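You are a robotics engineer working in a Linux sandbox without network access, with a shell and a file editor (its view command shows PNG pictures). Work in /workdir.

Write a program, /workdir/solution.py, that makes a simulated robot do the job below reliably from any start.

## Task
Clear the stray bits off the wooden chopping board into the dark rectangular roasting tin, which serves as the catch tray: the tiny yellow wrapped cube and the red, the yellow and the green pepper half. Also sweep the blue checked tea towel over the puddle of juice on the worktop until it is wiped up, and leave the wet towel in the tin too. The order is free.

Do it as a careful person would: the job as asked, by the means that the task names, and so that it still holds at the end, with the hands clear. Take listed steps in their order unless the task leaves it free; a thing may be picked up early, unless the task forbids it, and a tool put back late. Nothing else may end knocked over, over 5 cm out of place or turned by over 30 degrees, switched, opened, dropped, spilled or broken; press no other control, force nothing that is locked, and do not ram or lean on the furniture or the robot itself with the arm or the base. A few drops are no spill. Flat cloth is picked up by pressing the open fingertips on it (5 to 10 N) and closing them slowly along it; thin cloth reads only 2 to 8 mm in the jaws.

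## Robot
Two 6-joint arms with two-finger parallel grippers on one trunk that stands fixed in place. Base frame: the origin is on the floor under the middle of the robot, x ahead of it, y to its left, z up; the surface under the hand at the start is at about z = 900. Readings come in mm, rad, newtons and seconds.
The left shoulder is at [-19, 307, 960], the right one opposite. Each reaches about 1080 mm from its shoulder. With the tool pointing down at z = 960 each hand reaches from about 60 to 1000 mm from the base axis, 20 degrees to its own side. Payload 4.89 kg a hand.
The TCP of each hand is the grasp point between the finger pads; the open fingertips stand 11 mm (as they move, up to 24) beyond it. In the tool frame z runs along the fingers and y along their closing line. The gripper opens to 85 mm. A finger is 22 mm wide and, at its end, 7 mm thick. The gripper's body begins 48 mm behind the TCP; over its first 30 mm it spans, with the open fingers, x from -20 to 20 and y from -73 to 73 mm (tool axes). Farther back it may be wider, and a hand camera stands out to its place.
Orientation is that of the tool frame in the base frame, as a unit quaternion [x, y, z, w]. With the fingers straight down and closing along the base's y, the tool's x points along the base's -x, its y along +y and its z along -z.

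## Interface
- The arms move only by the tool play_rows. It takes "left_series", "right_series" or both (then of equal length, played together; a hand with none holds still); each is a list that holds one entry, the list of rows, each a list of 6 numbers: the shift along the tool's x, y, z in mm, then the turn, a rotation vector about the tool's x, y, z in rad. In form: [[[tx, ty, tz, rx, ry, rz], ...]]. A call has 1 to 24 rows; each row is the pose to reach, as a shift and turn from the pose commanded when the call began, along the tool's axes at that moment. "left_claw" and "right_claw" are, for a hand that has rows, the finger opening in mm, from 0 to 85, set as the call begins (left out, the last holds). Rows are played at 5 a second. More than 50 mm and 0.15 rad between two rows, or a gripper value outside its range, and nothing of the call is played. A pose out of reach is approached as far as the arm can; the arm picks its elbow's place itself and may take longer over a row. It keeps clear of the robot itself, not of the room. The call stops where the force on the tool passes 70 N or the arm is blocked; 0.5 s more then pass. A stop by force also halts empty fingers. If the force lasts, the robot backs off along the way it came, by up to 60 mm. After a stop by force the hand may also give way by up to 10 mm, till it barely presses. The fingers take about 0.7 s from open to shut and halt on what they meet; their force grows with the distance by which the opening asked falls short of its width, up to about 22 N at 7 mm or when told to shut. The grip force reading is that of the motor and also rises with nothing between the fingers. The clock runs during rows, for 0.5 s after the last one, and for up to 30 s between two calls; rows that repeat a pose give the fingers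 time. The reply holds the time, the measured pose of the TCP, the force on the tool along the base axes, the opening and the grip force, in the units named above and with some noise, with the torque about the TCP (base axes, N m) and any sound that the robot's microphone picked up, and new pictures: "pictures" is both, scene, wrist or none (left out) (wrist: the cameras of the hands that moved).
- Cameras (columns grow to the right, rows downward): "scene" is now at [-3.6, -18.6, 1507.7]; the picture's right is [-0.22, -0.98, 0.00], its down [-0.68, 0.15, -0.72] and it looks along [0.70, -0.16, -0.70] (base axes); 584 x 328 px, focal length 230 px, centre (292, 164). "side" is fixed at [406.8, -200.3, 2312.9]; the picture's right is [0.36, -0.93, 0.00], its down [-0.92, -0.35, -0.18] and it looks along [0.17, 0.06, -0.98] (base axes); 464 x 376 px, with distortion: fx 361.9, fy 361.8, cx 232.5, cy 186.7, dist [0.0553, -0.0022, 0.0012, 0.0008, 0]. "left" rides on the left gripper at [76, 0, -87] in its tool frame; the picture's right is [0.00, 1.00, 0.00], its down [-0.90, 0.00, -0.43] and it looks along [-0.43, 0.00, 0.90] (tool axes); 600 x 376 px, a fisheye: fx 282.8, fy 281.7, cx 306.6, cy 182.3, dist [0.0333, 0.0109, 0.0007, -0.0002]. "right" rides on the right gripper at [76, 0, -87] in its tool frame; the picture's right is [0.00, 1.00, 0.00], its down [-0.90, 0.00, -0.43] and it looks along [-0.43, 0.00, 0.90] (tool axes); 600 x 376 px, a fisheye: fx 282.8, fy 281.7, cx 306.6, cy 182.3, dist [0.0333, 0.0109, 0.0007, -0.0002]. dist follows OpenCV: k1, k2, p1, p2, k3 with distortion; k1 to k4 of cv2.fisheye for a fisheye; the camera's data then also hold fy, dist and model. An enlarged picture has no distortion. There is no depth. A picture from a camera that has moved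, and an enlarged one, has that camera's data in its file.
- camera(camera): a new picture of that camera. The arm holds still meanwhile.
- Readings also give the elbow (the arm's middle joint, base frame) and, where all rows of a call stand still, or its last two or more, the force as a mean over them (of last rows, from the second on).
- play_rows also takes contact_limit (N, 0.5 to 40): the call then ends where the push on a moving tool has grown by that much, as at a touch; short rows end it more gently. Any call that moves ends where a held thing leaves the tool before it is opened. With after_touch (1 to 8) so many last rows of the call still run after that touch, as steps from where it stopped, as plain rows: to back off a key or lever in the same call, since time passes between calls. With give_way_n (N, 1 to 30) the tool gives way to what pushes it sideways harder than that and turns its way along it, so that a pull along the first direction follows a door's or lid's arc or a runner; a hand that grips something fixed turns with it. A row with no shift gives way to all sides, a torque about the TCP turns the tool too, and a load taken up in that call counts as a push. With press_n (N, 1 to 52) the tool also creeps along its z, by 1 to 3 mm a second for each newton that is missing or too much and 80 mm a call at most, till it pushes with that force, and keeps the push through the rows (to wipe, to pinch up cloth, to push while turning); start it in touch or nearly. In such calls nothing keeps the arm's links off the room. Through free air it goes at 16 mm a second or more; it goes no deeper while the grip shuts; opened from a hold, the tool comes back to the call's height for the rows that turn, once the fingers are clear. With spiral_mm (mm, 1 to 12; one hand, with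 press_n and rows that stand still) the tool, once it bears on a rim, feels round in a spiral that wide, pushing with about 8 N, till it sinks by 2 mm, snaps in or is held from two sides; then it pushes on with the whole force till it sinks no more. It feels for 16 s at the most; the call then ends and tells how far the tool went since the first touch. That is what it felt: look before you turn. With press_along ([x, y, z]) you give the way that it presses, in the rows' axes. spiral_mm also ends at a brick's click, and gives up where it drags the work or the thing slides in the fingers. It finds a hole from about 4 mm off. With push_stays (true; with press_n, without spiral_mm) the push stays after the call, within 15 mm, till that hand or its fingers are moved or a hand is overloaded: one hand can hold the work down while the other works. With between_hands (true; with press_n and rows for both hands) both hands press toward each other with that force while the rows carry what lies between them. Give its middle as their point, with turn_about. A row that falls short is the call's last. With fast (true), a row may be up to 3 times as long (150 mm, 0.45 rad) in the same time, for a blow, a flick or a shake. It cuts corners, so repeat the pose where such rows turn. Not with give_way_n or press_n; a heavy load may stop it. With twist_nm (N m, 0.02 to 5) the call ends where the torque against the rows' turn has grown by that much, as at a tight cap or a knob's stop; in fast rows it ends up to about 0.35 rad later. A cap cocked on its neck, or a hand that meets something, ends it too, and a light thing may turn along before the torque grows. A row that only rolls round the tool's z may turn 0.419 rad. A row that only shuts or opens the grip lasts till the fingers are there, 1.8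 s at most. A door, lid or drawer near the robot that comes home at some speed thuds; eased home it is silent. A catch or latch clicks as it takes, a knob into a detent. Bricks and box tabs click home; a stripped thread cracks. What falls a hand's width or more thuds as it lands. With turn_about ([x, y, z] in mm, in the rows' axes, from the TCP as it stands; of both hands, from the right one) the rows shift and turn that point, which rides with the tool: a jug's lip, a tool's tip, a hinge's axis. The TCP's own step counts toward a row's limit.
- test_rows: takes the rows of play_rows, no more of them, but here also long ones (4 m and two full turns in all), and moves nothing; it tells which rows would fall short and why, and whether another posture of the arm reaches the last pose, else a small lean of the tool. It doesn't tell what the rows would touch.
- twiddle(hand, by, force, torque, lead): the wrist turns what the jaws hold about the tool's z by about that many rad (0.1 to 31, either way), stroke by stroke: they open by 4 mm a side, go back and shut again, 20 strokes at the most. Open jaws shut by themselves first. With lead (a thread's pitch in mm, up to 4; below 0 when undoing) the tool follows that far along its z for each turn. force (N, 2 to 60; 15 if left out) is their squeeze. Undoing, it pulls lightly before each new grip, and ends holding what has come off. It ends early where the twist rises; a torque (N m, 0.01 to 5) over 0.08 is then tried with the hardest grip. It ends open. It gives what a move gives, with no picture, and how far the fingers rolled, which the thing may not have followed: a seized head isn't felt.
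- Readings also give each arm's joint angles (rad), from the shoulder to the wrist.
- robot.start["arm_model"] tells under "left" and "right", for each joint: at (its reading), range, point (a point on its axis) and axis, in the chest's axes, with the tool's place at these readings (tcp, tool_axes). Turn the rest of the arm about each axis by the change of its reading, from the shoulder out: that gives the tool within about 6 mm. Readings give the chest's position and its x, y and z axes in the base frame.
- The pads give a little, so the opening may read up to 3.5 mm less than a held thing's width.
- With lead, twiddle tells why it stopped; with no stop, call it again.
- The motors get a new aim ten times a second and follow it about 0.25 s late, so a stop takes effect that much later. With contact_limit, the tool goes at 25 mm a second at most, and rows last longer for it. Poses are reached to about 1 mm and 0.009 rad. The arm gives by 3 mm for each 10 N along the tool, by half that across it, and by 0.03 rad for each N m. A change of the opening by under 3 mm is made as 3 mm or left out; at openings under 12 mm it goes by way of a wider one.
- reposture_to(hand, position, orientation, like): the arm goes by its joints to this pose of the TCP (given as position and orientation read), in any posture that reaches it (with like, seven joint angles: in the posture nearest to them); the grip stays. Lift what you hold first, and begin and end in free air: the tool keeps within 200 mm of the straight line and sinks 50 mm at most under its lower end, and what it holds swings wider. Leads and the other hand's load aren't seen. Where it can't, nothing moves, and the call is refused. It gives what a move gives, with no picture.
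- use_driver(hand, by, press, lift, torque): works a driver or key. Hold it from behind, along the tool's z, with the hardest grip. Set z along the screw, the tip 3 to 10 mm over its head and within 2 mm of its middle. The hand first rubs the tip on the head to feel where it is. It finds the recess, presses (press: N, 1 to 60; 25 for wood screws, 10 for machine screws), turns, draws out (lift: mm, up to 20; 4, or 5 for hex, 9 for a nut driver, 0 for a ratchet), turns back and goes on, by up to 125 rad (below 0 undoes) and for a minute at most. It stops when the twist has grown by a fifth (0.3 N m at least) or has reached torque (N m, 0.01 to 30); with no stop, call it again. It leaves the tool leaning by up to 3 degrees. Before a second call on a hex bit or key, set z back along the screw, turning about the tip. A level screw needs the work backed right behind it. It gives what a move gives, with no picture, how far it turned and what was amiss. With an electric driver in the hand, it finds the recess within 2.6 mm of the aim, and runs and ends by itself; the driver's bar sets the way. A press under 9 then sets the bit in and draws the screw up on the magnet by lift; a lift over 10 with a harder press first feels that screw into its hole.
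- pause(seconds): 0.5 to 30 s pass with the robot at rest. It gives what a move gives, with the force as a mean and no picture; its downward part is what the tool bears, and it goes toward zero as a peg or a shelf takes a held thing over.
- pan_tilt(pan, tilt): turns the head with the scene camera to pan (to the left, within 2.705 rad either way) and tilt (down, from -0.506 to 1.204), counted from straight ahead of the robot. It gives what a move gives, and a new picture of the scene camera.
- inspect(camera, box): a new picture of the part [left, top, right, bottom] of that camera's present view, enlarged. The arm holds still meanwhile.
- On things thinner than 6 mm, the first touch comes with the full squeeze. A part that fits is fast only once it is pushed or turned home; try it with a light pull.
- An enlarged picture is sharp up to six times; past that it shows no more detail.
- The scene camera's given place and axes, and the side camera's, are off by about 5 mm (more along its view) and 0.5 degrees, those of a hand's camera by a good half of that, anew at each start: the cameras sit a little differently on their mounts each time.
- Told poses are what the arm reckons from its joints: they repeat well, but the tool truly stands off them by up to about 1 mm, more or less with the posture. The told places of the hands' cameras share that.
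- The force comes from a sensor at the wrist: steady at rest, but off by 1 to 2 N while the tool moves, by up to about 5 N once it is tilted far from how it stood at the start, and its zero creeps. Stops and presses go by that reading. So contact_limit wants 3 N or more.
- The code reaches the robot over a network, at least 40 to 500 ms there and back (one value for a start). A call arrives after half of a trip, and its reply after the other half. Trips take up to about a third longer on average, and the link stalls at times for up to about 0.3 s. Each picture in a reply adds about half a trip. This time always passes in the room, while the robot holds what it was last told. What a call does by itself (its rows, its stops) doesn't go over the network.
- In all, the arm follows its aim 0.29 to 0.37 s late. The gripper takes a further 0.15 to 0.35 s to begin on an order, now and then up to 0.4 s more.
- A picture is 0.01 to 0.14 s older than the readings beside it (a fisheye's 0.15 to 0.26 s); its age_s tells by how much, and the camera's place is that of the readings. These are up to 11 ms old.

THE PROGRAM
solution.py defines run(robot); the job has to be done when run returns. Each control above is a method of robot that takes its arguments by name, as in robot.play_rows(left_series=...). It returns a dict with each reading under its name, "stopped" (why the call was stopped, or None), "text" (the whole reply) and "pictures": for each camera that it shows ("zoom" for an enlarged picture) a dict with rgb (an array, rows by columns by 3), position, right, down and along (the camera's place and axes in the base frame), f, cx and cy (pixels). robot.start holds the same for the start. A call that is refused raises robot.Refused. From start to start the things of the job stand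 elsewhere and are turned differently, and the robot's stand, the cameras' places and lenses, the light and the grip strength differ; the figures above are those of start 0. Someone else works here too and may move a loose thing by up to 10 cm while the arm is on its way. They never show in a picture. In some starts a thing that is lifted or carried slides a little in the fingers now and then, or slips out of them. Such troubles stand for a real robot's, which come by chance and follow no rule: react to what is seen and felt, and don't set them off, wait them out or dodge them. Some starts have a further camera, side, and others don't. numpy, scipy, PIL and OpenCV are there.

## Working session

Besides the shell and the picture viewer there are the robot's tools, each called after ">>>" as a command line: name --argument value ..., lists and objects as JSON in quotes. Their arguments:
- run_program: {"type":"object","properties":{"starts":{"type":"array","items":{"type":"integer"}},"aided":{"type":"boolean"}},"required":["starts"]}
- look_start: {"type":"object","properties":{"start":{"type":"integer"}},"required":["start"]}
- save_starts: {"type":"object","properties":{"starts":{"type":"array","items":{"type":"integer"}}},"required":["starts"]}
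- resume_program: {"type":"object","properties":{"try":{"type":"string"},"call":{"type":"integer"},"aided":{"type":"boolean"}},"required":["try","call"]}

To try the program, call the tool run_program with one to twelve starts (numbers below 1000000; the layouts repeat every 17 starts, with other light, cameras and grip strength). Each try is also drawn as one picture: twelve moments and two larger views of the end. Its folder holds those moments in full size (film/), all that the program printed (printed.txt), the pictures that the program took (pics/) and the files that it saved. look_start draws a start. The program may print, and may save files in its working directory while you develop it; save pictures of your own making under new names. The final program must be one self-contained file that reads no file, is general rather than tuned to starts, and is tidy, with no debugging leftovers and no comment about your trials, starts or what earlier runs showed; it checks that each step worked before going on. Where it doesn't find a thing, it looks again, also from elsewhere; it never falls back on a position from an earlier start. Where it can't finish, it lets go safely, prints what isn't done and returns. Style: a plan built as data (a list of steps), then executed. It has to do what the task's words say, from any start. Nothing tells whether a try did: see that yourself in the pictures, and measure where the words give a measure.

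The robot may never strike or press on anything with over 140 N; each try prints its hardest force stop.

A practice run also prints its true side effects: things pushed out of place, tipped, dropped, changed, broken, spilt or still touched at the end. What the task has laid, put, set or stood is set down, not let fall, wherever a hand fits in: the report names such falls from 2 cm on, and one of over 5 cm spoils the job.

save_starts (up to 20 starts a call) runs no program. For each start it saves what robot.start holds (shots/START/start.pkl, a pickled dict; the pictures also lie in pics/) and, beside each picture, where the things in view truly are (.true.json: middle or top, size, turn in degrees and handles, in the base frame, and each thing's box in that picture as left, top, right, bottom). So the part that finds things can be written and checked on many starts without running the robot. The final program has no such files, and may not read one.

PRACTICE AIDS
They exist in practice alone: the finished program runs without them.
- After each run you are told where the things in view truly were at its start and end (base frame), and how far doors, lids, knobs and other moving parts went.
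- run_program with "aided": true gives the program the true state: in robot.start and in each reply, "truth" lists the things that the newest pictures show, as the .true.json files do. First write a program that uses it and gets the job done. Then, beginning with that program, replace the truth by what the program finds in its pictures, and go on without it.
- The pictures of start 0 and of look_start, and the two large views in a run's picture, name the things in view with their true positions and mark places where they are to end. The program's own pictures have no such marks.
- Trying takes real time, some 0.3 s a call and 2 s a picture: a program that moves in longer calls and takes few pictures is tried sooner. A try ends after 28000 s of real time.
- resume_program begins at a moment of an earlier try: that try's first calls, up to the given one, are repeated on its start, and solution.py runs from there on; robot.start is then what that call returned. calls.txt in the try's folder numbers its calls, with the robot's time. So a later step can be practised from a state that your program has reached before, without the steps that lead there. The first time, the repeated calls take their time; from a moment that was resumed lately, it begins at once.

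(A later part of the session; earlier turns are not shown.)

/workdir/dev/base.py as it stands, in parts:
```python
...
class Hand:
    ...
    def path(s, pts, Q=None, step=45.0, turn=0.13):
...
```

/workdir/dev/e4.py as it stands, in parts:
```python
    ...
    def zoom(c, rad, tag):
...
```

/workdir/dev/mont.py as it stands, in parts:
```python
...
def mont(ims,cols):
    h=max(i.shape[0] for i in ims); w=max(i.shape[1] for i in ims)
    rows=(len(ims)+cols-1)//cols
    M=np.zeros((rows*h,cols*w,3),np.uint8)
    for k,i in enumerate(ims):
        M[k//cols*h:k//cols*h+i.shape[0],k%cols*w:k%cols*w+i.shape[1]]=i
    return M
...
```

>>> run_program --starts '[40,41,42,43]'

```text
start 40: the program ran to its end; ended at 324 s after 137 calls; force stops 0; side effects: none; picture: runs/010_start40/film.png
truly, at the start (base frame, mm): green pepper half middle [767.0, -295.0, 936.0], turned -148.0 degrees; roasting tin middle [390.0, -250.0, 932.0], turned -90.0 degrees; red pepper half middle [638.0, -280.0, 934.0], turned 95.0 degrees; yellow pepper half middle [596.0, -188.0, 933.0], turned -89.0 degrees; stock cube middle [639.0, -354.0, 923.0], turned -45.0 degrees; tea towel middle [690.0, -682.0, 903.0], its own corners [[853.0, -802.0, 901.0], [851.0, -797.0, 903.0], [844.0, -798.0, 904.0], [840.0, -797.0, 906.0]], 26% lying open; oil bowl middle [717.0, -444.0, 937.0], turned -90.0 degrees; spring onion middle [380.0, 148.0, 904.0], turned -90.0 degrees; spring onion middle [452.0, 197.0, 904.0], turned -90.0 degrees; chopping board middle [698.0, -300.0, 909.0], turned -78.0 degrees; spring onion middle [425.0, 264.0, 905.0], turned -90.0 degrees; wrapped cucumber middle [876.0, -409.0, 937.0], turned -158.0 degrees; sea bream middle [725.0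, 40.0, 919.0]; sea bream middle [712.0, -52.0, 920.0]
truly, at the end (base frame, mm): green pepper half middle [344.0, -171.0, 922.0], turned -167.0 degrees; roasting tin middle [395.0, -252.0, 932.0], turned -88.0 degrees; red pepper half middle [349.0, -344.0, 920.0], turned 11.0 degrees; yellow pepper half middle [424.0, -168.0, 919.0], turned -93.0 degrees; stock cube middle [446.0, -343.0, 909.0], turned -4.0 degrees; tea towel middle [380.0, -258.0, 934.0], its own corners [[385.0, -175.0, 932.0], [404.0, -201.0, 931.0], [402.0, -202.0, 915.0], [408.0, -203.0, 921.0]], 10% lying open; spring onion middle [425.0, 264.0, 905.0], turned -90.0 degrees; teaspoon middle [410.0, 450.0, 907.0], turned -82.0 degrees; spring onion middle [452.0, 197.0, 904.0], turned -90.0 degrees; spring onion middle [380.0, 148.0, 904.0], turned -90.0 degrees; pastry brush middle [490.0, 470.0, 906.0], turned -75.0 degrees
truly, parts that move: kitchen scale tare button slides from 0 (shut) to 2 (open) mm: -0 at the start, -0 to -0 on the way, -0 at the end; right middle cupboard door turns from 0 (shut) to 108 (open) degrees: 0 at the start, 0 to 0 on the way, 0 at the end; top pan unit pan drawer slides from 0 (shut) to 475 (open) mm: 0 at the start, 0 to 0 on the way, 0 at the end
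All steps are done.

start 41: the program ran to its end; ended at 336 s after 135 calls; force stops 0; side effects: none; picture: runs/010_start41/film.png
truly, at the start (base frame, mm): green pepper half middle [767.0, -295.0, 936.0], turned -148.0 degrees; roasting tin middle [390.0, -250.0, 932.0], turned -90.0 degrees; red pepper half middle [627.0, -335.0, 934.0], turned -122.0 degrees; yellow pepper half middle [651.0, -200.0, 933.0], turned 116.0 degrees; stock cube middle [636.0, -458.0, 923.0], turned -168.0 degrees; tea towel middle [690.0, -682.0, 903.0], its own corners [[853.0, -802.0, 901.0], [851.0, -797.0, 903.0], [844.0, -798.0, 904.0], [840.0, -797.0, 906.0]], 26% lying open; spring onion middle [380.0, 148.0, 904.0], turned -90.0 degrees; spring onion middle [452.0, 197.0, 904.0], turned -90.0 degrees; spring onion middle [425.0, 264.0, 905.0], turned -90.0 degrees; oil bowl middle [717.0, -444.0, 937.0], turned -90.0 degrees; chopping board middle [698.0, -300.0, 909.0], turned -78.0 degrees
truly, at the end (base frame, mm): green pepper half middle [340.0, -171.0, 922.0], turned -164.0 degrees; roasting tin middle [395.0, -252.0, 932.0], turned -88.0 degrees; red pepper half middle [346.0, -335.0, 920.0], turned -121.0 degrees; yellow pepper half middle [429.0, -167.0, 919.0], turned 67.0 degrees; stock cube middle [436.0, -345.0, 909.0], turned 179.0 degrees; tea towel middle [399.0, -264.0, 934.0], its own corners [[511.0, -331.0, 908.0], [424.0, -140.0, 932.0], [422.0, -141.0, 933.0], [430.0, -147.0, 931.0]], 12% lying open; spring onion middle [425.0, 264.0, 905.0], turned -90.0 degrees; teaspoon middle [410.0, 450.0, 907.0], turned -82.0 degrees; spring onion middle [452.0, 197.0, 904.0], turned -90.0 degrees; spring onion middle [380.0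, 148.0, 904.0], turned -90.0 degrees; pastry brush middle [490.0, 470.0, 906.0], turned -75.0 degrees
truly, parts that move: kitchen scale tare button slides from 0 (shut) to 2 (open) mm: -0 at the start, -0 to -0 on the way, -0 at the end; right middle cupboard door turns from 0 (shut) to 108 (open) degrees: 0 at the start, 0 to 0 on the way, 0 at the end; top pan unit pan drawer slides from 0 (shut) to 475 (open) mm: 0 at the start, 0 to 0 on the way, 0 at the end
All steps are done.

start 42: the program ran to its end; ended at 373 s after 158 calls; force stops 0; side effects: none; picture: runs/010_start42/film.png
truly, at the start (base frame, mm): green pepper half middle [817.0, -395.0, 936.0], turned -148.0 degrees; roasting tin middle [436.0, -349.0, 932.0], turned -90.0 degrees; red pepper half middle [690.0, -431.0, 934.0], turned -149.0 degrees; yellow pepper half middle [776.0, -284.0, 933.0], turned 176.0 degrees; stock cube middle [665.0, -343.0, 923.0], turned -127.0 degrees; tea towel middle [740.0, -782.0, 903.0], its own corners [[903.0, -902.0, 901.0], [901.0, -897.0, 903.0], [894.0, -898.0, 904.0], [889.0, -898.0, 906.0]], 26% lying open; spring onion middle [430.0, 48.0, 904.0], turned -90.0 degrees; spring onion middle [502.0, 97.0, 904.0], turned -90.0 degrees; spring onion middle [475.0, 164.0, 905.0], turned -90.0 degrees
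truly, at the end (base frame, mm): green pepper half middle [392.0, -267.0, 922.0], turned -169.0 degrees; roasting tin middle [436.0, -350.0, 932.0], turned -90.0 degrees; red pepper half middle [380.0, -440.0, 920.0], turned -110.0 degrees; yellow pepper half middle [472.0, -267.0, 919.0], turned -94.0 degrees; stock cube middle [475.0, -439.0, 909.0], turned -179.0 degrees; tea towel middle [412.0, -372.0, 934.0], its own corners [[533.0, -363.0, 905.0], [473.0, -375.0, 907.0], [418.0, -315.0, 931.0], [427.0, -302.0, 907.0]], 11% lying open; teaspoon middle [460.0, 350.0, 907.0], turned -82.0 degrees; pastry brush middle [540.0, 370.0, 906.0], turned -75.0 degrees; spring onion middle [475.0, 164.0, 905.0], turned -90.0 degrees
truly, parts that move: kitchen scale tare button slides from 0 (shut) to 2 (open) mm: -0 at the start, -0 to -0 on the way, -0 at the end; right middle cupboard door turns from 0 (shut) to 108 (open) degrees: 0 at the start, 0 to 0 on the way, 0 at the end; top pan unit pan drawer slides from 0 (shut) to 475 (open) mm: 0 at the start, 0 to 0 on the way, 0 at the end
All steps are done.

start 43: the program ran to its end; ended at 303 s after 143 calls; force stops 0; side effects: none; picture: runs/010_start43/film.png
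truly, at the start (base frame, mm): green pepper half middle [767.0, -295.0, 936.0], turned -148.0 degrees; roasting tin middle [390.0, -250.0, 932.0], turned -90.0 degrees; red pepper half middle [609.0, -315.0, 934.0], turned -171.0 degrees; yellow pepper half middle [681.0, -179.0, 933.0], turned -90.0 degrees; stock cube middle [677.0, -244.0, 923.0], turned -1.0 degrees; tea towel middle [690.0, -682.0, 903.0], its own corners [[853.0, -802.0, 901.0], [851.0, -797.0, 903.0], [844.0, -798.0, 904.0], [839.0, -798.0, 906.0]], 26% lying open; spring onion middle [380.0, 148.0, 904.0], turned -90.0 degrees; spring onion middle [452.0, 197.0, 904.0], turned -90.0 degrees; spring onion middle [425.0, 264.0, 905.0], turned -90.0 degrees
truly, at the end (base frame, mm): green pepper half middle [336.0, -173.0, 922.0], turned -59.0 degrees; roasting tin middle [395.0, -252.0, 932.0], turned -88.0 degrees; red pepper half middle [343.0, -345.0, 920.0], turned -169.0 degrees; yellow pepper half middle [432.0, -168.0, 919.0], turned -88.0 degrees; stock cube middle [436.0, -339.0, 909.0], turned 93.0 degrees; tea towel middle [387.0, -269.0, 934.0], its own corners [[461.0, -347.0, 905.0], [414.0, -184.0, 905.0], [413.0, -188.0, 906.0], [421.0, -196.0, 908.0]], 10% lying open; spring onion middle [425.0, 264.0, 905.0], turned -90.0 degrees; teaspoon middle [410.0, 450.0, 907.0], turned -82.0 degrees; spring onion middle [452.0, 197.0, 904.0], turned -90.0 degrees; spring onion middle [380.0, 148.0, 904.0], turned -90.0 degrees; pastry brush middle [490.0, 470.0, 906.0], turned -75.0 degrees
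truly, parts that move: kitchen scale tare button slides from 0 (shut) to 2 (open) mm: -0 at the start, -0 to -0 on the way, -0 at the end; right middle cupboard door turns from 0 (shut) to 108 (open) degrees: 0 at the start, 0 to 0 on the way, 0 at the end; top pan unit pan drawer slides from 0 (shut) to 475 (open) mm: 0 at the start, 0 to 0 on the way, 0 at the end
All steps are done.
```

```bash
cd /workdir; pkill -f "top -bn1"; tail -8 /tmp/top.log; for s in 40 41 42 43; do echo "#### $s"; grep -E "calibrate|juice|pick|set_down|towel_is|stopped|None" runs/010_start$s/trace.txt | cut -c1-170 | grep -v "^==" ; done
```

```text
    5 root       0 -20       0      0      0 I   0.0   0.0   0:00.00 kworker/R+
12:30:41
  PID USER      PR  NI    VIRT    RES    SHR S  %CPU  %MEM     TIME+ COMMAND
    1 root      10 -10   65972  13832   9968 S   0.0   0.3   0:19.41 process_a+
    2 root      20   0       0      0      0 S   0.0   0.0   0:00.00 kthreadd
    3 root      20   0       0      0      0 S   0.0   0.0   0:00.00 pool_work+
    4 root       0 -20       0      0      0 I   0.0   0.0   0:00.00 kworker/R+
    5 root       0 -20       0      0      0 I   0.0   0.0   0:00.00 kworker/R+
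#### 40
   # find_board -> None 
   # calibrate -> [[-1.6758, 2.3906, 0.028, 0.0004, -0.0011, -0.0007], 900.39] 
   # pick -> 26.11 
35 t 73.5 [435.7, -339.8, 930.5] yaw 3 F [-0.1, 0.3, 0.5] op 22.8 g 9.1 {'contact': 4} stopped in row 17 (right hand): TOUCH 
   # set_down -> True 
   # pick -> 25.01 
55 t 120.6 [346.8, -343.6, 932.2] yaw 2 F [0.0, 0.0, 0.6] op 59.6 g 9.8 {'contact': 4} stopped in row 15 (right hand): TOUCH 
   # set_down -> True 
70 t 151.7 [600.1, -187.0, 941.3] yaw 6 F [0.4, -0.2, 1.3] op 63.6 g 8.9 {'claw': 63.3} stopped in row 1 (right hand): the held thing left the tool 
   # pick -> 22.91 
74 t 164.4 [429.3, -168.2, 926.5] yaw 1 F [0.1, 0.2, -0.4] op 64.3 g 3.6 {'contact': 4} stopped in row 17 (right hand): TOUCH 
   # set_down -> True 
   # pick -> 23.61 
93 t 210.2 [341.3, -171.9, 927.8] yaw 2 F [0.3, -0.3, 0.5] op 65.2 g 11.5 {'contact': 4} stopped in row 17 (right hand): TOUCH 
   # set_down -> True 
105 t 237.7 [684.6, -676.8, 914.6] yaw -2 F [-0.4, 0.1, 1.6] op 85.2 g 0.1 {'contact': 4} stopped in row 14 (right hand): TOUCH 
   # juice_left -> 0.00 
128 t 304.6 [387.8, -255.3, 944.6] yaw 92 F [0.9, -0.4, 2.2] op 6.4 g 4.4 {'contact': 4} stopped in row 14 (right hand): TOUCH 
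   # towel_is_in_tin -> True 
   # juice_left -> 0.00 
#### 41
   # find_board -> None 
   # calibrate -> [[0.8749, -2.6218, 0.4334, -0.0008, -0.0011, -0.0006], 900.60] 
   # pick -> 26.50 
35 t 79.0 [434.2, -340.7, 931.3] yaw 2 F [0.2, -0.2, 0.3] op 22.8 g 11.1 {'contact': 4} stopped in row 16 (right hand): TOUCH 
   # set_down -> True 
   # pick -> 25.40 
55 t 127.3 [345.3, -343.6, 930.2] yaw 2 F [0.0, 0.2, 0.5] op 59.2 g 6.0 {'contact': 4} stopped in row 16 (right hand): TOUCH 
   # set_down -> True 
   # pick -> 23.20 
73 t 171.7 [428.3, -168.0, 927.6] yaw 2 F [0.3, 0.3, 0.1] op 68.3 g 6.0 {'contact': 4} stopped in row 17 (right hand): TOUCH 
   # set_down -> True 
   # pick -> 23.30 
92 t 219.7 [340.3, -172.1, 928.0] yaw 2 F [-0.1, 0.2, 0.4] op 65.6 g 5.2 {'contact': 4} stopped in row 16 (right hand): TOUCH 
   # set_down -> True 
103 t 247.5 [685.6, -677.6, 914.3] yaw -2 F [-0.8, 0.0, 2.4] op 85.3 g 0.9 {'contact': 4} stopped in row 14 (right hand): TOUCH 
   # juice_left -> 0.00 
126 t 314.3 [386.9, -257.4, 949.8] yaw 92 F [-0.9, -0.1, 1.9] op 5.1 g 4.6 {'contact': 4} stopped in row 12 (right hand): TOUCH 
   # towel_is_in_tin -> True 
   # juice_left -> 0.00 
#### 42
   # calibrate -> [[-2.1853, -1.8773, 0.5834, 0.0001, -0.0015, 0.001], 901.73] 
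   # pick -> None 
   # pick -> 26.97 
51 t 111.0 [476.0, -438.6, 932.0] yaw 0 F [-0.8, 0.9, 0.4] op 22.6 g 11.8 {'contact': 4} stopped in row 17 (right hand): TOUCH 
   # set_down -> True 
   # pick -> 24.47 
71 t 157.3 [389.1, -439.2, 929.6] yaw 0 F [-0.3, 0.0, 1.0] op 59.2 g 7.6 {'contact': 4} stopped in row 17 (right hand): TOUCH 
   # set_down -> True 
   # pick -> 23.67 
91 t 206.8 [476.2, -267.1, 928.9] yaw 0 F [0.1, -0.4, 0.2] op 63.3 g 10.2 {'contact': 4} stopped in row 17 (right hand): TOUCH 
   # set_down -> True 
   # pick -> 22.67 
110 t 253.6 [389.3, -267.0, 927.4] yaw 0 F [-0.7, -0.2, 0.0] op 65.5 g 5.6 {'contact': 4} stopped in row 17 (right hand): TOUCH 
   # set_down -> True 
126 t 287.1 [733.2, -777.5, 916.0] yaw -3 F [-0.3, 0.0, 1.0] op 85.1 g 0.3 {'contact': 4} stopped in row 14 (right hand): TOUCH 
   # juice_left -> 0.00 
149 t 352.6 [431.5, -353.1, 951.3] yaw 90 F [-0.4, -0.1, 2.9] op 4.1 g 7.6 {'contact': 4} stopped in row 12 (right hand): TOUCH 
   # towel_is_in_tin -> True 
   # juice_left -> 0.00 
#### 43
   # calibrate -> [[-0.6445, 4.4751, -0.221, -0.0037, 0.0029, -0.0002], 900.46] 
   # pick -> 25.84 
32 t 64.3 [434.8, -339.3, 930.4] yaw 3 F [0.3, 0.1, 0.0] op 31.9 g 4.7 {'contact': 4} stopped in row 16 (right hand): TOUCH 
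   # set_down -> True 
   # pick -> 24.34 
51 t 103.4 [346.7, -344.0, 928.8] yaw 2 F [-0.1, 0.2, 0.2] op 60.8 g 6.1 {'contact': 4} stopped in row 17 (right hand): TOUCH 
   # set_down -> True 
66 t 132.4 [683.3, -178.8, 1020.3] yaw 6 F [-0.5, -0.4, -0.3] op 65.5 g 0.1  stopped in row 8 (right hand): the held thing left the tool 
   # pick -> None 
   # pick -> 24.34 
81 t 164.1 [427.3, -168.1, 928.6] yaw 2 F [-0.2, -0.2, 0.0] op 64.7 g 4.9 {'contact': 4} stopped in row 16 (right hand): TOUCH 
   # set_down -> True 
   # pick -> 24.04 
98 t 203.3 [339.7, -172.3, 928.6] yaw 2 F [0.2, 0.1, 0.9] op 71.1 g 4.5 {'contact': 4} stopped in row 16 (right hand): TOUCH 
   # set_down -> True 
111 t 229.1 [682.3, -677.7, 913.8] yaw -2 F [-0.4, 0.1, 2.1] op 85.1 g 0.1 {'contact': 4} stopped in row 14 (right hand): TOUCH 
   # juice_left -> 0.00 
134 t 285.3 [385.6, -257.1, 960.5] yaw 92 F [0.0, -1.0, 1.8] op 4.8 g 8.1 {'contact': 4} stopped in row 7 (right hand): TOUCH 
   # towel_is_in_tin -> True 
   # juice_left -> 0.00 
```

```bash
cd /workdir && cut -c1-210 runs/010_start42/trace.txt | sed -n 20,140p
```

```text
   # find_puddle -> Patch([461.0, -750.0], a4248) 
== measure the tin
12 t 28.4 [432.6, -343.9, 1249.7] yaw 0 F [-0.5, 0.3, 0.3] op 85.1 g 0.1 {'claw': 85.0}  
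13 inspect {'camera': 'right', 'box': [153, 0, 462, 244]}
   # find_tin -> Rect([432.0, -353.0], 90) 
14 pan_tilt {'pan': -0.6857969598265429, 'tilt': 0.8294262482366084}
15 camera {'camera': 'scene'}
   # find_tin -> Rect([424.0, -345.0], 90) 
== find the bits on the board
16 t 35.4 [743.9, -401.7, 1251.0] yaw 0 F [-0.4, -0.2, -0.7] op 85.1 g 0.1 {'claw': 85.0}  
17 inspect {'camera': 'right', 'box': [147, 0, 465, 250]}
   # find_board -> Rect([749.0, -399.0], 102) 
   # find_bits -> [yellow cube@[666.0, -342.0] a791, red pepper half@[691.0, -433.0] a3011, yellow pepper half@[776.0, -284.0] a4162, green pepper half@[823.0, -397.0] a4401] 
== put the yellow cube in the tin
18 t 39.0 [665.0, -342.1, 1251.4] yaw 0 F [-0.3, -0.2, -0.4] op 85.1 g 0.0 {'claw': 85.0}  
19 inspect {'camera': 'right', 'box': [162, 0, 449, 234]}
   # find_bits -> [yellow cube@[666.0, -343.0] a784, red pepper half@[691.0, -434.0] a3068, yellow pepper half@[775.0, -285.0] a4271, green pepper half@[823.0, -398.0] a4700] 
   # plan_grasp -> Grasp([665.7, -342.9], yaw 54, w 25.1, z 946.2, cost 8) 
20 t 43.0 [666.3, -344.0, 1046.2] yaw 54 F [-1.1, -0.6, -1.3] op 47.4 g 0.0 {'claw': 47.1}  
21 inspect {'camera': 'right', 'box': [180, 15, 440, 265]}
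   # find_bits -> [yellow cube@[666.0, -342.0] a833] 
   # plan_grasp -> Grasp([665.5, -342.1], yaw 54, w 25.1, z 946.2, cost 8) 
22 t 45.1 [665.5, -341.9, 1031.5] yaw 54 F [-0.4, -0.5, 0.2] op 47.4 g 0.1 {'claw': 47.1}  
23 t 50.3 [665.7, -341.9, 946.3] yaw 54 F [-0.3, 0.2, -0.4] op 47.4 g 0.1 {'contact': 4}  
24 t 51.8 [665.7, -341.8, 946.5] yaw 54 F [-0.7, 0.3, -0.3] op 41.1 g 0.1 {'claw': 40.9}  
25 t 53.4 [665.7, -341.9, 946.5] yaw 54 F [-0.8, 0.5, 0.0] op 35.1 g 0.0 {'claw': 34.7}  
26 t 54.9 [665.7, -341.8, 946.5] yaw 54 F [-0.4, 0.4, -0.3] op 28.1 g 0.1 {'claw': 28.5}  
27 t 56.8 [665.7, -341.9, 946.5] yaw 54 F [-0.5, 0.3, -0.1] op 25.2 g 0.0 {'claw': 25.4}  
28 t 58.6 [665.7, -341.9, 946.5] yaw 54 F [-0.5, 0.5, -0.2] op 21.8 g 0.1 {'claw': 22.3}  
29 t 60.4 [665.7, -341.9, 946.5] yaw 54 F [-0.6, 0.4, -0.2] op 19.2 g 0.1 {'claw': 19.2}  
30 t 62.3 [665.6, -341.8, 946.5] yaw 54 F [-0.8, 0.6, -0.2] op 15.9 g 0.0 {'claw': 16.1}  
31 t 64.1 [665.7, -341.9, 946.5] yaw 54 F [-0.5, 0.2, -0.1] op 13.3 g 0.2 {'claw': 13.0}  
32 t 65.9 [665.7, -341.9, 946.5] yaw 54 F [-0.7, 0.5, -0.2] op 10.0 g 0.1 {'claw': 9.9}  
33 t 67.8 [665.7, -341.8, 946.5] yaw 54 F [-0.8, 0.5, -0.1] op 5.9 g 0.2 {'claw': 6.8}  
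34 t 69.8 [665.7, -341.9, 946.5] yaw 54 F [-0.6, 0.3, -0.2] op 21.8 g 0.0 {'claw': 21.9}  
35 t 72.2 [665.6, -341.9, 1021.4] yaw 54 F [-0.3, 0.6, -0.3] op 21.8 g 0.1   
   # pick -> None 
36 t 75.6 [665.7, -342.2, 1251.4] yaw 0 F [0.1, 0.7, 0.1] op 85.1 g 0.0 {'claw': 85.0}  
37 inspect {'camera': 'right', 'box': [162, 0, 450, 235]}
   # find_bits -> [yellow cube@[752.0, -358.0] a831, red pepper half@[691.0, -434.0] a3066, yellow pepper half@[775.0, -284.0] a4238, green pepper half@[823.0, -398.0] a4680] 
   # plan_grasp -> Grasp([751.7, -358.2], yaw 54, w 26.5, z 946.1, cost 13) 
38 t 79.7 [751.3, -359.1, 1046.5] yaw 54 F [-0.8, -0.1, -0.4] op 49.2 g 0.1 {'claw': 48.5}  
39 inspect {'camera': 'right', 'box': [179, 17, 438, 265]}
   # find_bits -> [yellow cube@[751.0, -357.0] a816] 
   # plan_grasp -> Grasp([751.3, -357.4], yaw 57, w 25.0, z 946.2, cost 9) 
40 t 82.3 [751.7, -357.3, 1031.6] yaw 57 F [-1.0, 0.4, -0.4] op 45.9 g 0.1 {'claw': 47.0}  
41 t 87.6 [750.9, -357.4, 946.4] yaw 57 F [-0.9, 0.1, -0.1] op 45.9 g 0.0 {'contact': 4}  
42 t 89.0 [750.9, -357.4, 946.6] yaw 57 F [-0.8, 0.2, -0.2] op 41.1 g 0.0 {'claw': 40.8}  
43 t 90.6 [750.9, -357.4, 946.6] yaw 57 F [-1.0, 0.3, -0.2] op 34.8 g 0.0 {'claw': 34.6}  
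44 t 92.3 [750.9, -357.4, 946.6] yaw 57 F [-0.9, 0.4, -0.1] op 28.1 g 0.1 {'claw': 28.4}  
45 t 94.1 [750.8, -357.4, 946.6] yaw 57 F [-0.9, 0.4, -0.2] op 24.8 g 0.0 {'claw': 25.3}  
46 t 95.9 [750.8, -357.4, 946.7] yaw 57 F [-1.1, 0.3, 0.2] op 23.3 g 4.3 {'claw': 22.2}  
47 t 97.5 [750.8, -357.4, 946.7] yaw 57 F [-0.9, 0.3, 0.0] op 22.6 g 12.0 {'claw': 19.1}  
48 t 100.2 [750.4, -357.3, 1021.2] yaw 57 F [-1.0, 0.3, -0.7] op 22.6 g 12.4   
   # pick -> 26.97 
49 t 103.9 [476.5, -439.3, 1021.3] yaw 0 F [0.3, 0.4, -0.5] op 22.6 g 12.4   
50 camera {'camera': 'scene'}
   # find_tin -> Rect([425.0, -346.0], 91) 
51 t 111.0 [476.0, -438.6, 932.0] yaw 0 F [-0.8, 0.9, 0.4] op 22.6 g 11.8 {'contact': 4} stopped in row 17 (right hand): TOUCH 
52 t 113.0 [476.0, -438.6, 932.0] yaw 0 F [-0.7, 0.6, 0.3] op 38.9 g 0.0 {'claw': 38.6}  
53 t 115.6 [476.2, -438.8, 1021.5] yaw 0 F [-1.0, 0.1, 0.0] op 38.9 g 0.1   
   # set_down -> True 
54 t 118.8 [431.9, -352.6, 1251.5] yaw 0 F [-0.4, -0.4, 0.0] op 85.1 g 0.1 {'claw': 85.0}  
55 inspect {'camera': 'right', 'box': [151, 0, 460, 244]}
   # find_tin -> Rect([433.0, -353.0], 90) 
   # find_bits -> [yellow cube@[476.0, -439.0] a892] 
== put the red pepper half in the tin
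56 t 122.9 [691.5, -433.9, 1252.0] yaw 0 F [-0.6, 0.2, 0.4] op 85.1 g 0.1 {'claw': 85.0}  
57 inspect {'camera': 'right', 'box': [164, 0, 451, 234]}
   # find_bits -> [red pepper half@[692.0, -433.0] a3053, yellow pepper half@[775.0, -285.0] a4177, green pepper half@[824.0, -396.0] a4630] 
   # plan_grasp -> Grasp([689.9, -436.0], yaw -39, w 62.6, z 944.3, cost 21) 
58 t 126.7 [689.8, -436.4, 1047.3] yaw -39 F [-0.2, -0.3, 0.9] op 85.1 g 0.0 {'claw': 84.6}  
59 inspect {'camera': 'right', 'box': [182, 16, 443, 263]}
   # find_bits -> [red pepper half@[692.0, -434.0] a3074] 
   # plan_grasp -> Grasp([690.2, -436.5], yaw -36, w 64.2, z 943.9, cost 23) 
60 t 128.8 [689.9, -436.5, 1032.2] yaw -36 F [-0.4, 0.2, 0.7] op 85.1 g 0.0 {'claw': 85.0}  
61 t 134.1 [690.3, -436.6, 943.6] yaw -36 F [-0.9, 0.1, 0.0] op 85.1 g 0.2 {'contact': 4}  
62 t 135.5 [690.3, -436.7, 943.7] yaw -36 F [-0.7, 0.0, -0.1] op 79.2 g 0.0 {'claw': 78.8}  
63 t 137.1 [690.3, -436.6, 943.7] yaw -36 F [-0.9, 0.1, 0.3] op 73.3 g 0.0 {'claw': 72.6}  
64 t 138.7 [690.3, -436.6, 943.7] yaw -36 F [-0.7, 0.0, 0.2] op 66.2 g 0.1 {'claw': 66.4}  
65 t 140.5 [690.3, -436.7, 943.7] yaw -36 F [-0.6, -0.1, -0.2] op 63.3 g 0.1 {'claw': 63.3}  
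66 t 142.3 [690.3, -436.6, 943.8] yaw -36 F [-1.1, 0.4, 0.3] op 60.7 g 1.5 {'claw': 60.2}  
67 t 143.7 [690.5, -436.4, 944.2] yaw -36 F [-0.6, -0.1, 1.0] op 59.2 g 7.3 {'claw': 57.1}  
68 t 146.3 [690.0, -436.2, 1021.4] yaw -36 F [0.0, -0.2, -1.3] op 59.2 g 8.0   
   # pick -> 24.47 
69 t 150.2 [388.7, -439.4, 1020.5] yaw 0 F [0.0, -0.4, -1.3] op 59.2 g 6.6   
70 camera {'camera': 'scene'}
   # find_tin -> Rect([424.0, -346.0], 90) 
71 t 157.3 [389.1, -439.2, 929.6] yaw 0 F [-0.3, 0.0, 1.0] op 59.2 g 7.6 {'contact': 4} stopped in row 17 (right hand): TOUCH 
72 t 159.5 [389.2, -439.2, 929.6] yaw 0 F [-0.3, -0.2, 0.6] op 75.5 g 0.1 {'claw': 75.2}  
73 t 162.1 [388.7, -439.1, 1021.4] yaw 0 F [-0.6, -0.8, -0.6] op 75.5 g 0.0   
   # set_down -> True 
74 t 165.3 [431.8, -353.7, 1252.4] yaw 0 F [-0.9, -0.2, -0.5] op 85.1 g 0.1 {'claw': 85.0}  
75 inspect {'camera': 'right', 'box': [152, 0, 460, 243]}
   # find_tin -> Rect([432.0, -353.0], 90) 
   # find_bits -> [yellow cube@[476.0, -439.0] a873, red pepper half@[388.0, -435.0] a3202] 
== put the yellow pepper half in the tin
76 t 169.9 [775.5, -284.4, 1250.4] yaw 0 F [-0.5, -0.2, 0.0] op 85.1 g 0.1 {'claw': 85.0}  
77 inspect {'camera': 'right', 'box': [162, 0, 450, 236]}
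   # find_bits -> [yellow pepper half@[776.0, -283.0] a4176, green pepper half@[822.0, -398.0] a4291] 
   # plan_grasp -> Grasp([776.2, -286.9], yaw -90, w 69.2, z 942.6, cost 25) 
78 t 175.0 [776.5, -287.1, 1047.0] yaw -90 F [0.1, -0.9, -0.1] op 85.1 g 0.0 {'claw': 85.0}  
79 inspect {'camera': 'right', 'box': [175, 9, 437, 261]}
   # find_bits -> [yellow pepper half@[776.0, -284.0] a4156] 
   # plan_grasp -> Grasp([775.9, -287.7], yaw -90, w 68.2, z 942.9, cost 25) 
80 t 177.0 [775.7, -287.6, 1032.1] yaw -90 F [-0.4, 0.0, 0.2] op 85.1 g 0.1 {'claw': 85.0}  
81 t 182.4 [776.0, -287.7, 942.7] yaw -90 F [-0.6, -0.4, 0.3] op 85.1 g 0.1 {'contact': 4}  
82 t 184.0 [776.0, -287.7, 942.7] yaw -90 F [-0.3, -0.2, -0.4] op 79.2 g 0.0 {'claw': 78.8}  
83 t 185.7 [776.0, -287.7, 942.7] yaw -90 F [-0.5, 0.1, -0.3] op 73.3 g 0.1 {'claw': 72.6}  
84 t 187.5 [776.0, -287.7, 942.7] yaw -90 F [-0.1, -0.4, -0.3] op 70.3 g 0.0 {'claw': 69.5}  
85 t 189.3 [776.0, -287.7, 942.7] yaw -90 F [-0.2, -0.4, -0.2] op 66.2 g 0.0 {'claw': 66.4}  
86 t 191.2 [776.0, -287.7, 943.0] yaw -90 F [-0.1, -0.5, 0.4] op 64.4 g 3.8 {'claw': 63.3}  
87 t 192.8 [775.9, -287.8, 943.4] yaw -90 F [-0.3, -0.4, 0.7] op 63.3 g 9.4 {'claw': 60.2}  
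88 t 195.5 [775.7, -287.5, 1021.4] yaw -90 F [-1.2, -0.3, -1.2] op 63.3 g 9.5   
   # pick -> 23.67 
89 t 199.6 [475.6, -267.0, 1021.6] yaw 0 F [-0.9, 0.6, -1.4] op 63.3 g 9.3   
90 camera {'camera': 'scene'}
   # find_tin -> Rect([425.0, -346.0], 91) 
91 t 206.8 [476.2, -267.1, 928.9] yaw 0 F [0.1, -0.4, 0.2] op 63.3 g 10.2 {'contact': 4} stopped in row 17 (right hand): TOUCH 
92 t 208.8 [476.1, -267.1, 928.9] yaw 0 F [0.3, -0.4, -0.4] op 79.5 g 0.0 {'claw': 79.3}  
93 t 211.4 [475.8, -267.0, 1021.5] yaw 0 F [-0.9, 0.2, 0.4] op 79.5 g 0.1   
```

```bash
cd /workdir && grep -A26 "== put the yellow pepper" runs/010_start40/trace.txt | cut -c1-200; echo; grep -A38 "== put the yellow pepper" runs/010_start43/trace.txt | cut -c1-200; echo; grep -A62 "== wipe" runs/010_start43/trace.txt | cut -c1-170
```

```text
== put the yellow pepper half in the tin
60 t 132.1 [594.5, -187.7, 1250.8] yaw 0 F [-0.2, -0.1, -0.3] op 85.2 g 0.1 {'claw': 85.0}  
61 inspect {'camera': 'right', 'box': [162, 0, 450, 234]}
   # find_bits -> [yellow cube@[433.0, -341.0] a924, yellow pepper half@[596.0, -188.0] a4213] 
   # plan_grasp -> Grasp([599.6, -187.8], yaw 6, w 69.7, z 941.2, cost 32) 
62 t 135.8 [599.2, -188.0, 1045.3] yaw 6 F [0.3, -0.1, 0.6] op 85.2 g 0.1 {'claw': 85.0}  
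63 inspect {'camera': 'right', 'box': [174, 11, 435, 262]}
   # find_bits -> [yellow pepper half@[596.0, -188.0] a4158] 
   # plan_grasp -> Grasp([599.8, -187.4], yaw 6, w 68.9, z 941.4, cost 34) 
64 t 137.6 [599.9, -187.3, 1030.5] yaw 6 F [0.1, -0.1, 0.5] op 85.2 g 0.0 {'claw': 85.0}  
65 t 143.0 [600.1, -186.9, 941.5] yaw 6 F [0.5, -0.4, 0.9] op 85.2 g 0.1 {'contact': 4}  
66 t 144.5 [600.0, -186.9, 941.4] yaw 6 F [0.2, -0.3, 0.7] op 79.2 g 0.1 {'claw': 78.8}  
67 t 146.1 [600.0, -186.9, 941.5] yaw 6 F [0.1, -0.2, 0.4] op 73.2 g 0.1 {'claw': 72.6}  
68 t 147.9 [600.0, -186.9, 941.5] yaw 6 F [0.2, -0.2, 0.4] op 70.4 g 0.0 {'claw': 69.5}  
69 t 149.7 [600.0, -186.9, 941.5] yaw 6 F [0.1, 0.2, 0.5] op 66.4 g 0.1 {'claw': 66.4}  
70 t 151.7 [600.1, -187.0, 941.3] yaw 6 F [0.4, -0.2, 1.3] op 63.6 g 8.9 {'claw': 63.3} stopped in row 1 (right hand): the held thing left the tool 
71 t 154.2 [599.9, -187.1, 1020.2] yaw 6 F [0.2, 0.1, -1.2] op 64.3 g 3.3   
   # pick -> 22.91 
72 t 157.2 [428.8, -168.5, 1021.1] yaw 2 F [0.1, 0.0, -0.4] op 64.3 g 3.6   
73 camera {'camera': 'scene'}
   # find_tin -> Rect([396.0, -253.0], 94) 
74 t 164.4 [429.3, -168.2, 926.5] yaw 1 F [0.1, 0.2, -0.4] op 64.3 g 3.6 {'contact': 4} stopped in row 17 (right hand): TOUCH 
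75 t 166.4 [429.3, -168.2, 926.7] yaw 1 F [0.3, 0.4, 0.6] op 80.4 g 0.1 {'claw': 80.3}  
76 t 169.0 [428.8, -168.6, 1020.4] yaw 1 F [0.1, 0.2, -0.1] op 80.4 g 0.0   
   # set_down -> True 
77 t 172.1 [386.8, -256.9, 1250.3] yaw 0 F [0.0, 0.3, 0.2] op 85.2 g 0.0 {'claw': 85.0}  
78 inspect {'camera': 'right', 'box': [151, 0, 460, 242]}

== put the yellow pepper half in the tin
56 t 114.2 [677.4, -180.7, 1249.1] yaw 0 F [-0.9, -0.2, 0.0] op 85.1 g 0.0 {'claw': 85.0}  
57 inspect {'camera': 'right', 'box': [164, 0, 452, 237]}
   # find_bits -> [yellow pepper half@[709.0, -346.0] a4570, yellow pepper half@[679.0, -179.0] a4110, green pepper half@[707.0, -345.0] a3673] 
   # plan_grasp -> Grasp([683.3, -178.8], yaw 6, w 69.7, z 941.3, cost 26) 
58 t 117.3 [683.8, -179.2, 1045.9] yaw 6 F [0.3, -0.3, 0.1] op 85.1 g 0.0 {'claw': 85.0}  
59 inspect {'camera': 'right', 'box': [174, 11, 435, 262]}
   # find_bits -> [yellow pepper half@[679.0, -180.0] a3992] 
   # plan_grasp -> Grasp([683.4, -179.2], yaw 6, w 67.3, z 941.9, cost 29) 
60 t 118.7 [683.9, -179.2, 1030.8] yaw 6 F [-0.7, 0.0, 0.9] op 85.1 g 0.0 {'claw': 85.0}  
61 t 123.8 [683.5, -178.6, 942.0] yaw 6 F [0.3, -0.3, 0.7] op 85.1 g 0.0 {'contact': 4}  
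62 t 125.2 [683.5, -178.6, 942.0] yaw 6 F [0.6, -0.1, 0.9] op 79.2 g 0.2 {'claw': 78.8}  
63 t 126.6 [683.5, -178.6, 942.0] yaw 6 F [0.2, 0.1, 0.7] op 73.1 g 0.0 {'claw': 72.6}  
64 t 127.9 [683.5, -178.6, 942.0] yaw 6 F [0.5, -0.3, 0.8] op 66.4 g 0.7 {'claw': 66.4}  
65 t 129.3 [683.6, -178.6, 942.3] yaw 6 F [0.9, -0.4, 1.6] op 64.4 g 5.5 {'claw': 63.3}  
66 t 132.4 [683.3, -178.8, 1020.3] yaw 6 F [-0.5, -0.4, -0.3] op 65.5 g 0.1  stopped in row 8 (right hand): the held thing left the tool 
67 t 134.2 [683.2, -178.8, 1020.3] yaw 6 F [-0.4, -0.6, -0.3] op 81.5 g 0.1 {'claw': 81.5}  
   # pick -> None 
68 t 136.9 [682.6, -178.3, 1250.7] yaw 0 F [-0.2, -0.2, -0.1] op 85.1 g 0.0 {'claw': 85.0}  
69 inspect {'camera': 'right', 'box': [164, 0, 451, 236]}
   # find_bits -> [yellow cube@[862.0, -95.0] a492, yellow pepper half@[709.0, -346.0] a4563, yellow pepper half@[698.0, -173.0] a4112, green pepper half@[707.0, -345.0] a3662] 
   # plan_grasp -> Grasp([698.2, -172.6], yaw 6, w 68.3, z 941.6, cost 28) 
70 t 140.1 [698.1, -171.8, 1045.1] yaw 6 F [0.1, -0.2, 0.9] op 85.1 g 0.0 {'claw': 85.0}  
71 inspect {'camera': 'right', 'box': [172, 17, 432, 266]}
   # find_bits -> [yellow pepper half@[699.0, -173.0] a3958] 
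   # plan_grasp -> Grasp([694.8, -173.3], yaw 6, w 66.3, z 942.1, cost 28) 
72 t 141.5 [694.8, -173.4, 1030.1] yaw 6 F [0.1, -0.2, 1.1] op 85.1 g 0.1 {'claw': 85.0}  
73 t 146.6 [695.2, -173.7, 943.1] yaw 6 F [-0.4, -0.8, 2.3] op 85.1 g 0.1 {'contact': 4}  
74 t 147.8 [695.3, -173.6, 942.3] yaw 6 F [0.1, 0.2, 0.1] op 79.2 g 0.1 {'claw': 78.8}  
75 t 148.9 [695.3, -173.6, 942.3] yaw 6 F [0.1, 0.4, 0.0] op 73.1 g 0.0 {'claw': 72.6}  
76 t 150.3 [695.3, -173.6, 942.3] yaw 6 F [0.3, 0.4, 0.4] op 66.4 g 0.1 {'claw': 66.4}  
77 t 151.9 [695.3, -173.5, 942.8] yaw 6 F [0.0, 0.6, 1.0] op 64.7 g 5.1 {'claw': 63.3}  
78 t 154.3 [694.4, -173.6, 1020.3] yaw 6 F [0.0, 0.0, -0.9] op 64.7 g 5.0   
   # pick -> 24.34 
79 t 157.6 [427.6, -168.5, 1020.8] yaw 2 F [0.1, -0.6, -0.1] op 64.7 g 4.8   
80 camera {'camera': 'scene'}
   # find_tin -> Rect([394.0, -242.0], 91) 
81 t 164.1 [427.3, -168.1, 928.6] yaw 2 F [-0.2, -0.2, 0.0] op 64.7 g 4.9 {'contact': 4} stopped in row 16 (right hand): TOUCH 
82 t 165.8 [427.2, -168.1, 928.7] yaw 2 F [-0.2, 0.1, 0.6] op 81.2 g 0.1 {'claw': 80.7}  

== wipe up the puddle
105 t 216.8 [555.9, -669.0, 1250.5] yaw 0 F [-0.4, 0.2, 0.7] op 85.1 g 0.0 {'claw': 85.0}  
106 inspect {'camera': 'right', 'box': [142, 0, 469, 248]}
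   # find_towel -> Patch([682.0, -676.0], a66320) 
107 t 219.0 [600.6, -676.0, 1239.9] yaw 0 F [-0.6, -0.4, 0.9] op 85.1 g 0.0 {'claw': 85.0}  
108 inspect {'camera': 'right', 'box': [141, 0, 473, 229]}
   # find_towel -> Patch([682.0, -677.0], a66924) 
   # choose_pinch -> [[682.0, -678.0], -0.04] 
109 t 221.9 [682.0, -678.0, 1045.3] yaw -2 F [-0.5, -0.8, 0.5] op 85.1 g 0.0 {'claw': 85.0}  
110 camera {'camera': 'right'}
111 t 229.1 [682.3, -677.7, 913.8] yaw -2 F [-0.4, 0.1, 2.1] op 85.1 g 0.1 {'contact': 4} stopped in row 14 (right hand): TOUCH 
112 t 230.7 [682.1, -677.5, 913.0] yaw -2 F [-0.9, 0.1, 6.3] op 85.1 g 0.6 {'press': 7.0, 'claw': 85.0}  
113 t 232.8 [681.9, -677.0, 917.6] yaw -2 F [-0.1, 0.2, 5.2] op 73.1 g 0.6 {'press': 7.0, 'claw': 72.7}  
114 t 235.4 [682.3, -677.7, 921.1] yaw -2 F [0.3, 0.2, 7.1] op 60.5 g 2.3 {'press': 7.0, 'claw': 60.3}  
115 t 237.3 [682.2, -676.9, 923.6] yaw -2 F [1.3, -0.9, 6.5] op 47.6 g 2.2 {'press': 7.0, 'claw': 48.0}  
116 t 239.5 [682.2, -677.7, 925.4] yaw -2 F [0.7, 1.1, 7.2] op 32.8 g 2.0 {'press': 7.0, 'claw': 32.0}  
117 t 241.9 [682.1, -677.6, 926.7] yaw -2 F [-0.5, 0.2, 7.4] op 17.1 g 7.7 {'press': 7.0, 'claw': 16.0}  
118 t 243.6 [681.9, -678.2, 926.7] yaw -2 F [0.9, -1.9, 6.9] op 14.0 g 32.4 {'press': 7.0, 'claw': 0.0}  
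119 camera {'camera': 'scene'}
   # find_tin -> Rect([406.0, -247.0], 96) 
120 t 247.5 [476.4, -675.7, 927.1] yaw -2 F [2.7, -0.1, 4.5] op 14.0 g 31.0 {'press': 6.0}  
121 t 249.9 [359.8, -677.8, 926.8] yaw -2 F [3.0, -0.4, 5.0] op 14.0 g 31.6 {'press': 6.0}  
122 t 252.2 [474.0, -651.4, 926.5] yaw -2 F [-3.6, -1.3, 8.1] op 14.0 g 31.5 {'press': 6.0}  
123 t 254.6 [362.0, -651.3, 926.9] yaw -2 F [2.5, 0.3, 5.4] op 14.0 g 31.0 {'press': 6.0}  
124 t 256.9 [473.7, -625.5, 927.0] yaw -2 F [-3.5, -1.8, 6.1] op 14.0 g 31.4 {'press': 6.0}  
125 t 259.3 [361.8, -625.3, 927.0] yaw -2 F [3.3, -0.2, 6.0] op 13.7 g 31.5 {'press': 6.0}  
126 t 261.7 [473.8, -676.6, 926.8] yaw -2 F [-2.8, 0.7, 7.3] op 14.0 g 31.6 {'press': 6.0}  
127 t 266.2 [474.3, -677.4, 1218.5] yaw -2 F [-0.1, 0.1, -0.8] op 13.7 g 31.1   
128 t 271.8 [386.9, -256.8, 1221.6] yaw 0 F [-0.5, -0.6, -0.7] op 13.7 g 31.6   
129 t 272.8 [386.2, -256.1, 1220.4] yaw 0 F [-0.4, -0.2, -0.2] op 13.7 g 30.5   
130 inspect {'camera': 'right', 'box': [41, 63, 145, 199]}
   # juice_left -> 0.00 
== lay the towel in the tin
131 t 277.3 [386.7, -256.8, 1220.8] yaw 92 F [0.3, 0.0, -0.1] op 4.8 g 8.3   
132 camera {'camera': 'scene'}
   # find_tin -> Rect([393.0, -244.0], 90) 
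133 t 281.4 [387.4, -257.3, 1030.6] yaw 93 F [-0.7, -0.8, 0.8] op 4.8 g 7.8   
134 t 285.3 [385.6, -257.1, 960.5] yaw 92 F [0.0, -1.0, 1.8] op 4.8 g 8.1 {'contact': 4} stopped in row 7 (right hand): TOUCH 
135 t 287.7 [385.5, -257.2, 960.5] yaw 92 F [0.0, -0.7, 0.4] op 59.9 g 0.1 {'claw': 60.0}  
136 t 289.6 [385.5, -256.3, 1020.4] yaw 92 F [0.1, 0.0, 0.0] op 60.5 g 0.1   
137 t 291.8 [385.6, -256.5, 1120.0] yaw 92 F [-0.4, -0.3, -0.4] op 60.5 g 0.1   
138 t 296.0 [386.4, -255.5, 1250.9] yaw 0 F [-0.6, -0.6, -0.3] op 85.1 g 0.0 {'claw': 85.0}  
139 inspect {'camera': 'right', 'box': [143, 0, 471, 252]}
   # find_tin -> Rect([386.0, -257.0], 92) 
   # find_towel -> Patch([377.0, -271.0], a17840) 
   # towel_is_in_tin -> True 
== see that the worktop is dry
140 t 300.4 [407.8, -649.1, 1149.9] yaw 0 F [-0.1, 0.8, 0.4] op 85.1 g 0.0 {'claw': 85.0}  
141 inspect {'camera': 'right', 'box': [198, 9, 415, 221]}
142 inspect {'camera': 'right', 'box': [203, 12, 409, 214]}
   # juice_left -> 0.00 
== withdraw the hand
143 t 302.9 [408.6, -649.0, 1250.2] yaw 0 F [-0.6, 0.1, -0.7] op 85.1 g 0.0 {'claw': 85.0}  
```

View /workdir/runs/010_start43/film.png

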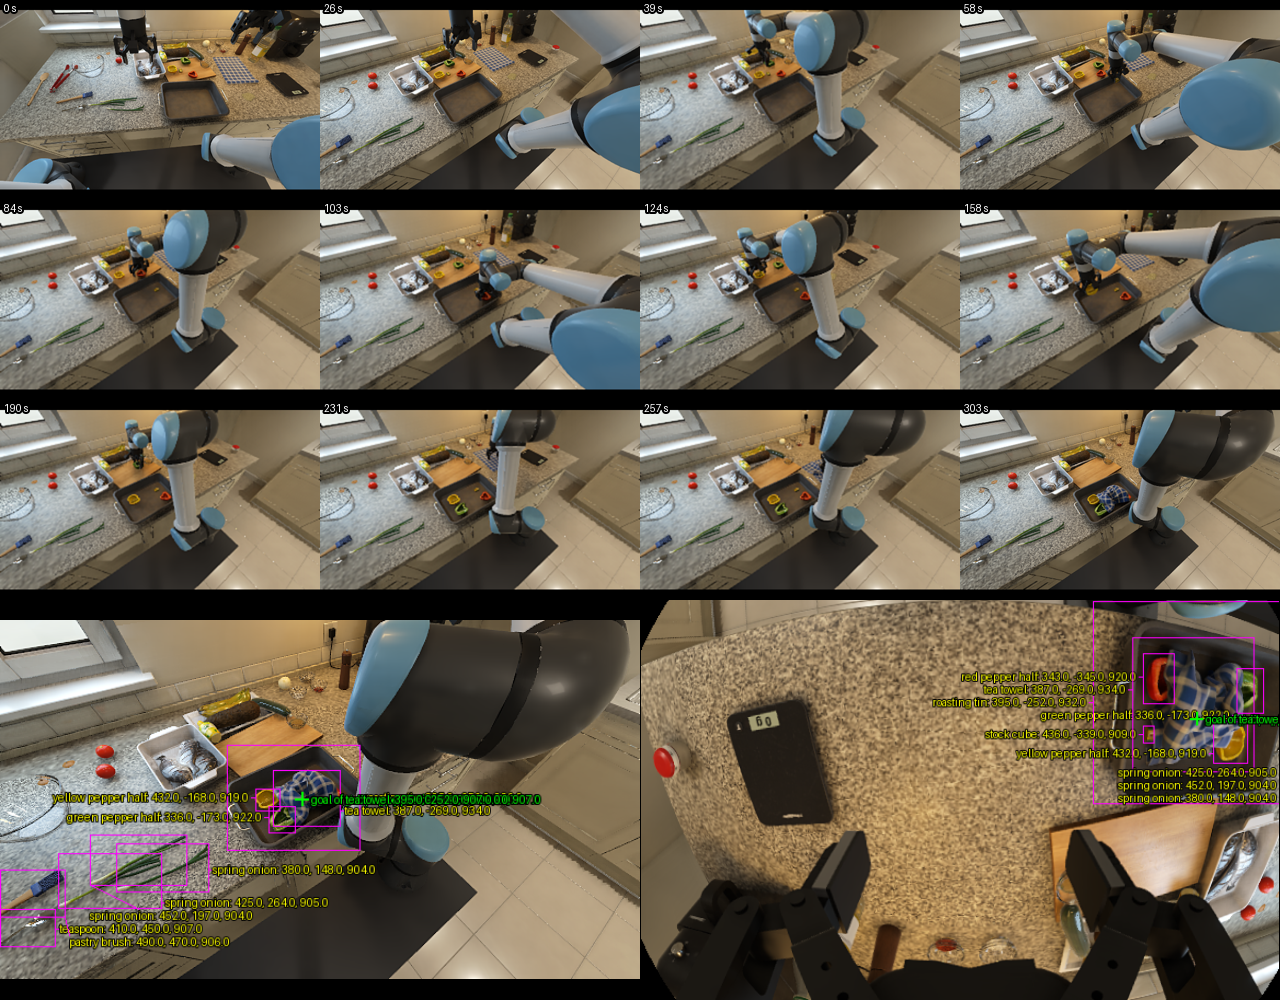

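```bash
cd /workdir && ls runs/010_start43/pics/*.png | xargs -n1 basename | tr '\n' ' '; cat runs/010_start43/pics/$(ls runs/010_start43/pics | grep zoom.json | head -1); cat > dev/t2.py <<'EOF'
import sys,json,glob; sys.path.insert(0,'/workdir/dev')
from p1_vision import *; from mont import mont
def load(f):
    j=json.load(open(f[:-4]+'.json')); p={k:(np.array(v) if isinstance(v,list) else v) for k,v in j.items()}
    p['rgb']=cv2.imread(f)[:,:,::-1].copy(); return p
if __name__=='__main__':
    ims=[]
    for s in (40,41,42,43):
        z=sorted(glob.glob(f'runs/010_start{s}/pics/*zoom.png'))
        ims+= [cv2.resize(cv2.imread(f),(320,320)) for f in (z[0],z[-1],z[5],z[-4])]
    cv2.imwrite('dev/v.png',mont(ims,4))
EOF
python3 dev/t2.py
```

```text
000_left.png 000_right.png 000_scene.png 000_side.png 003_right.png 006_zoom.png 009_zoom.png 011_zoom.png 014_zoom.png 016_zoom.png 017_scene.png 018_scene.png 020_zoom.png 023_zoom.png 025_zoom.png 039_scene.png 046_zoom.png 048_zoom.png 051_zoom.png 064_scene.png 071_zoom.png 073_zoom.png 076_zoom.png 088_zoom.png 091_zoom.png 102_scene.png 108_zoom.png 110_zoom.png 113_zoom.png 122_scene.png 128_zoom.png 130_zoom.png 132_zoom.png 135_zoom.png 137_right.png 148_scene.png 161_zoom.png 163_scene.png 171_zoom.png 173_zoom.png 174_zoom.png {"position": [325.9, -650.6, 1237.9], "right": [0.0003, 1.0, 0.0033], "down": [0.9035, -0.0017, 0.4286], "along": [0.4286, 0.0029, -0.9035], "f": 561.0, "cx": 300.1, "cy": 469.1, "age_s": 0.216}
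```

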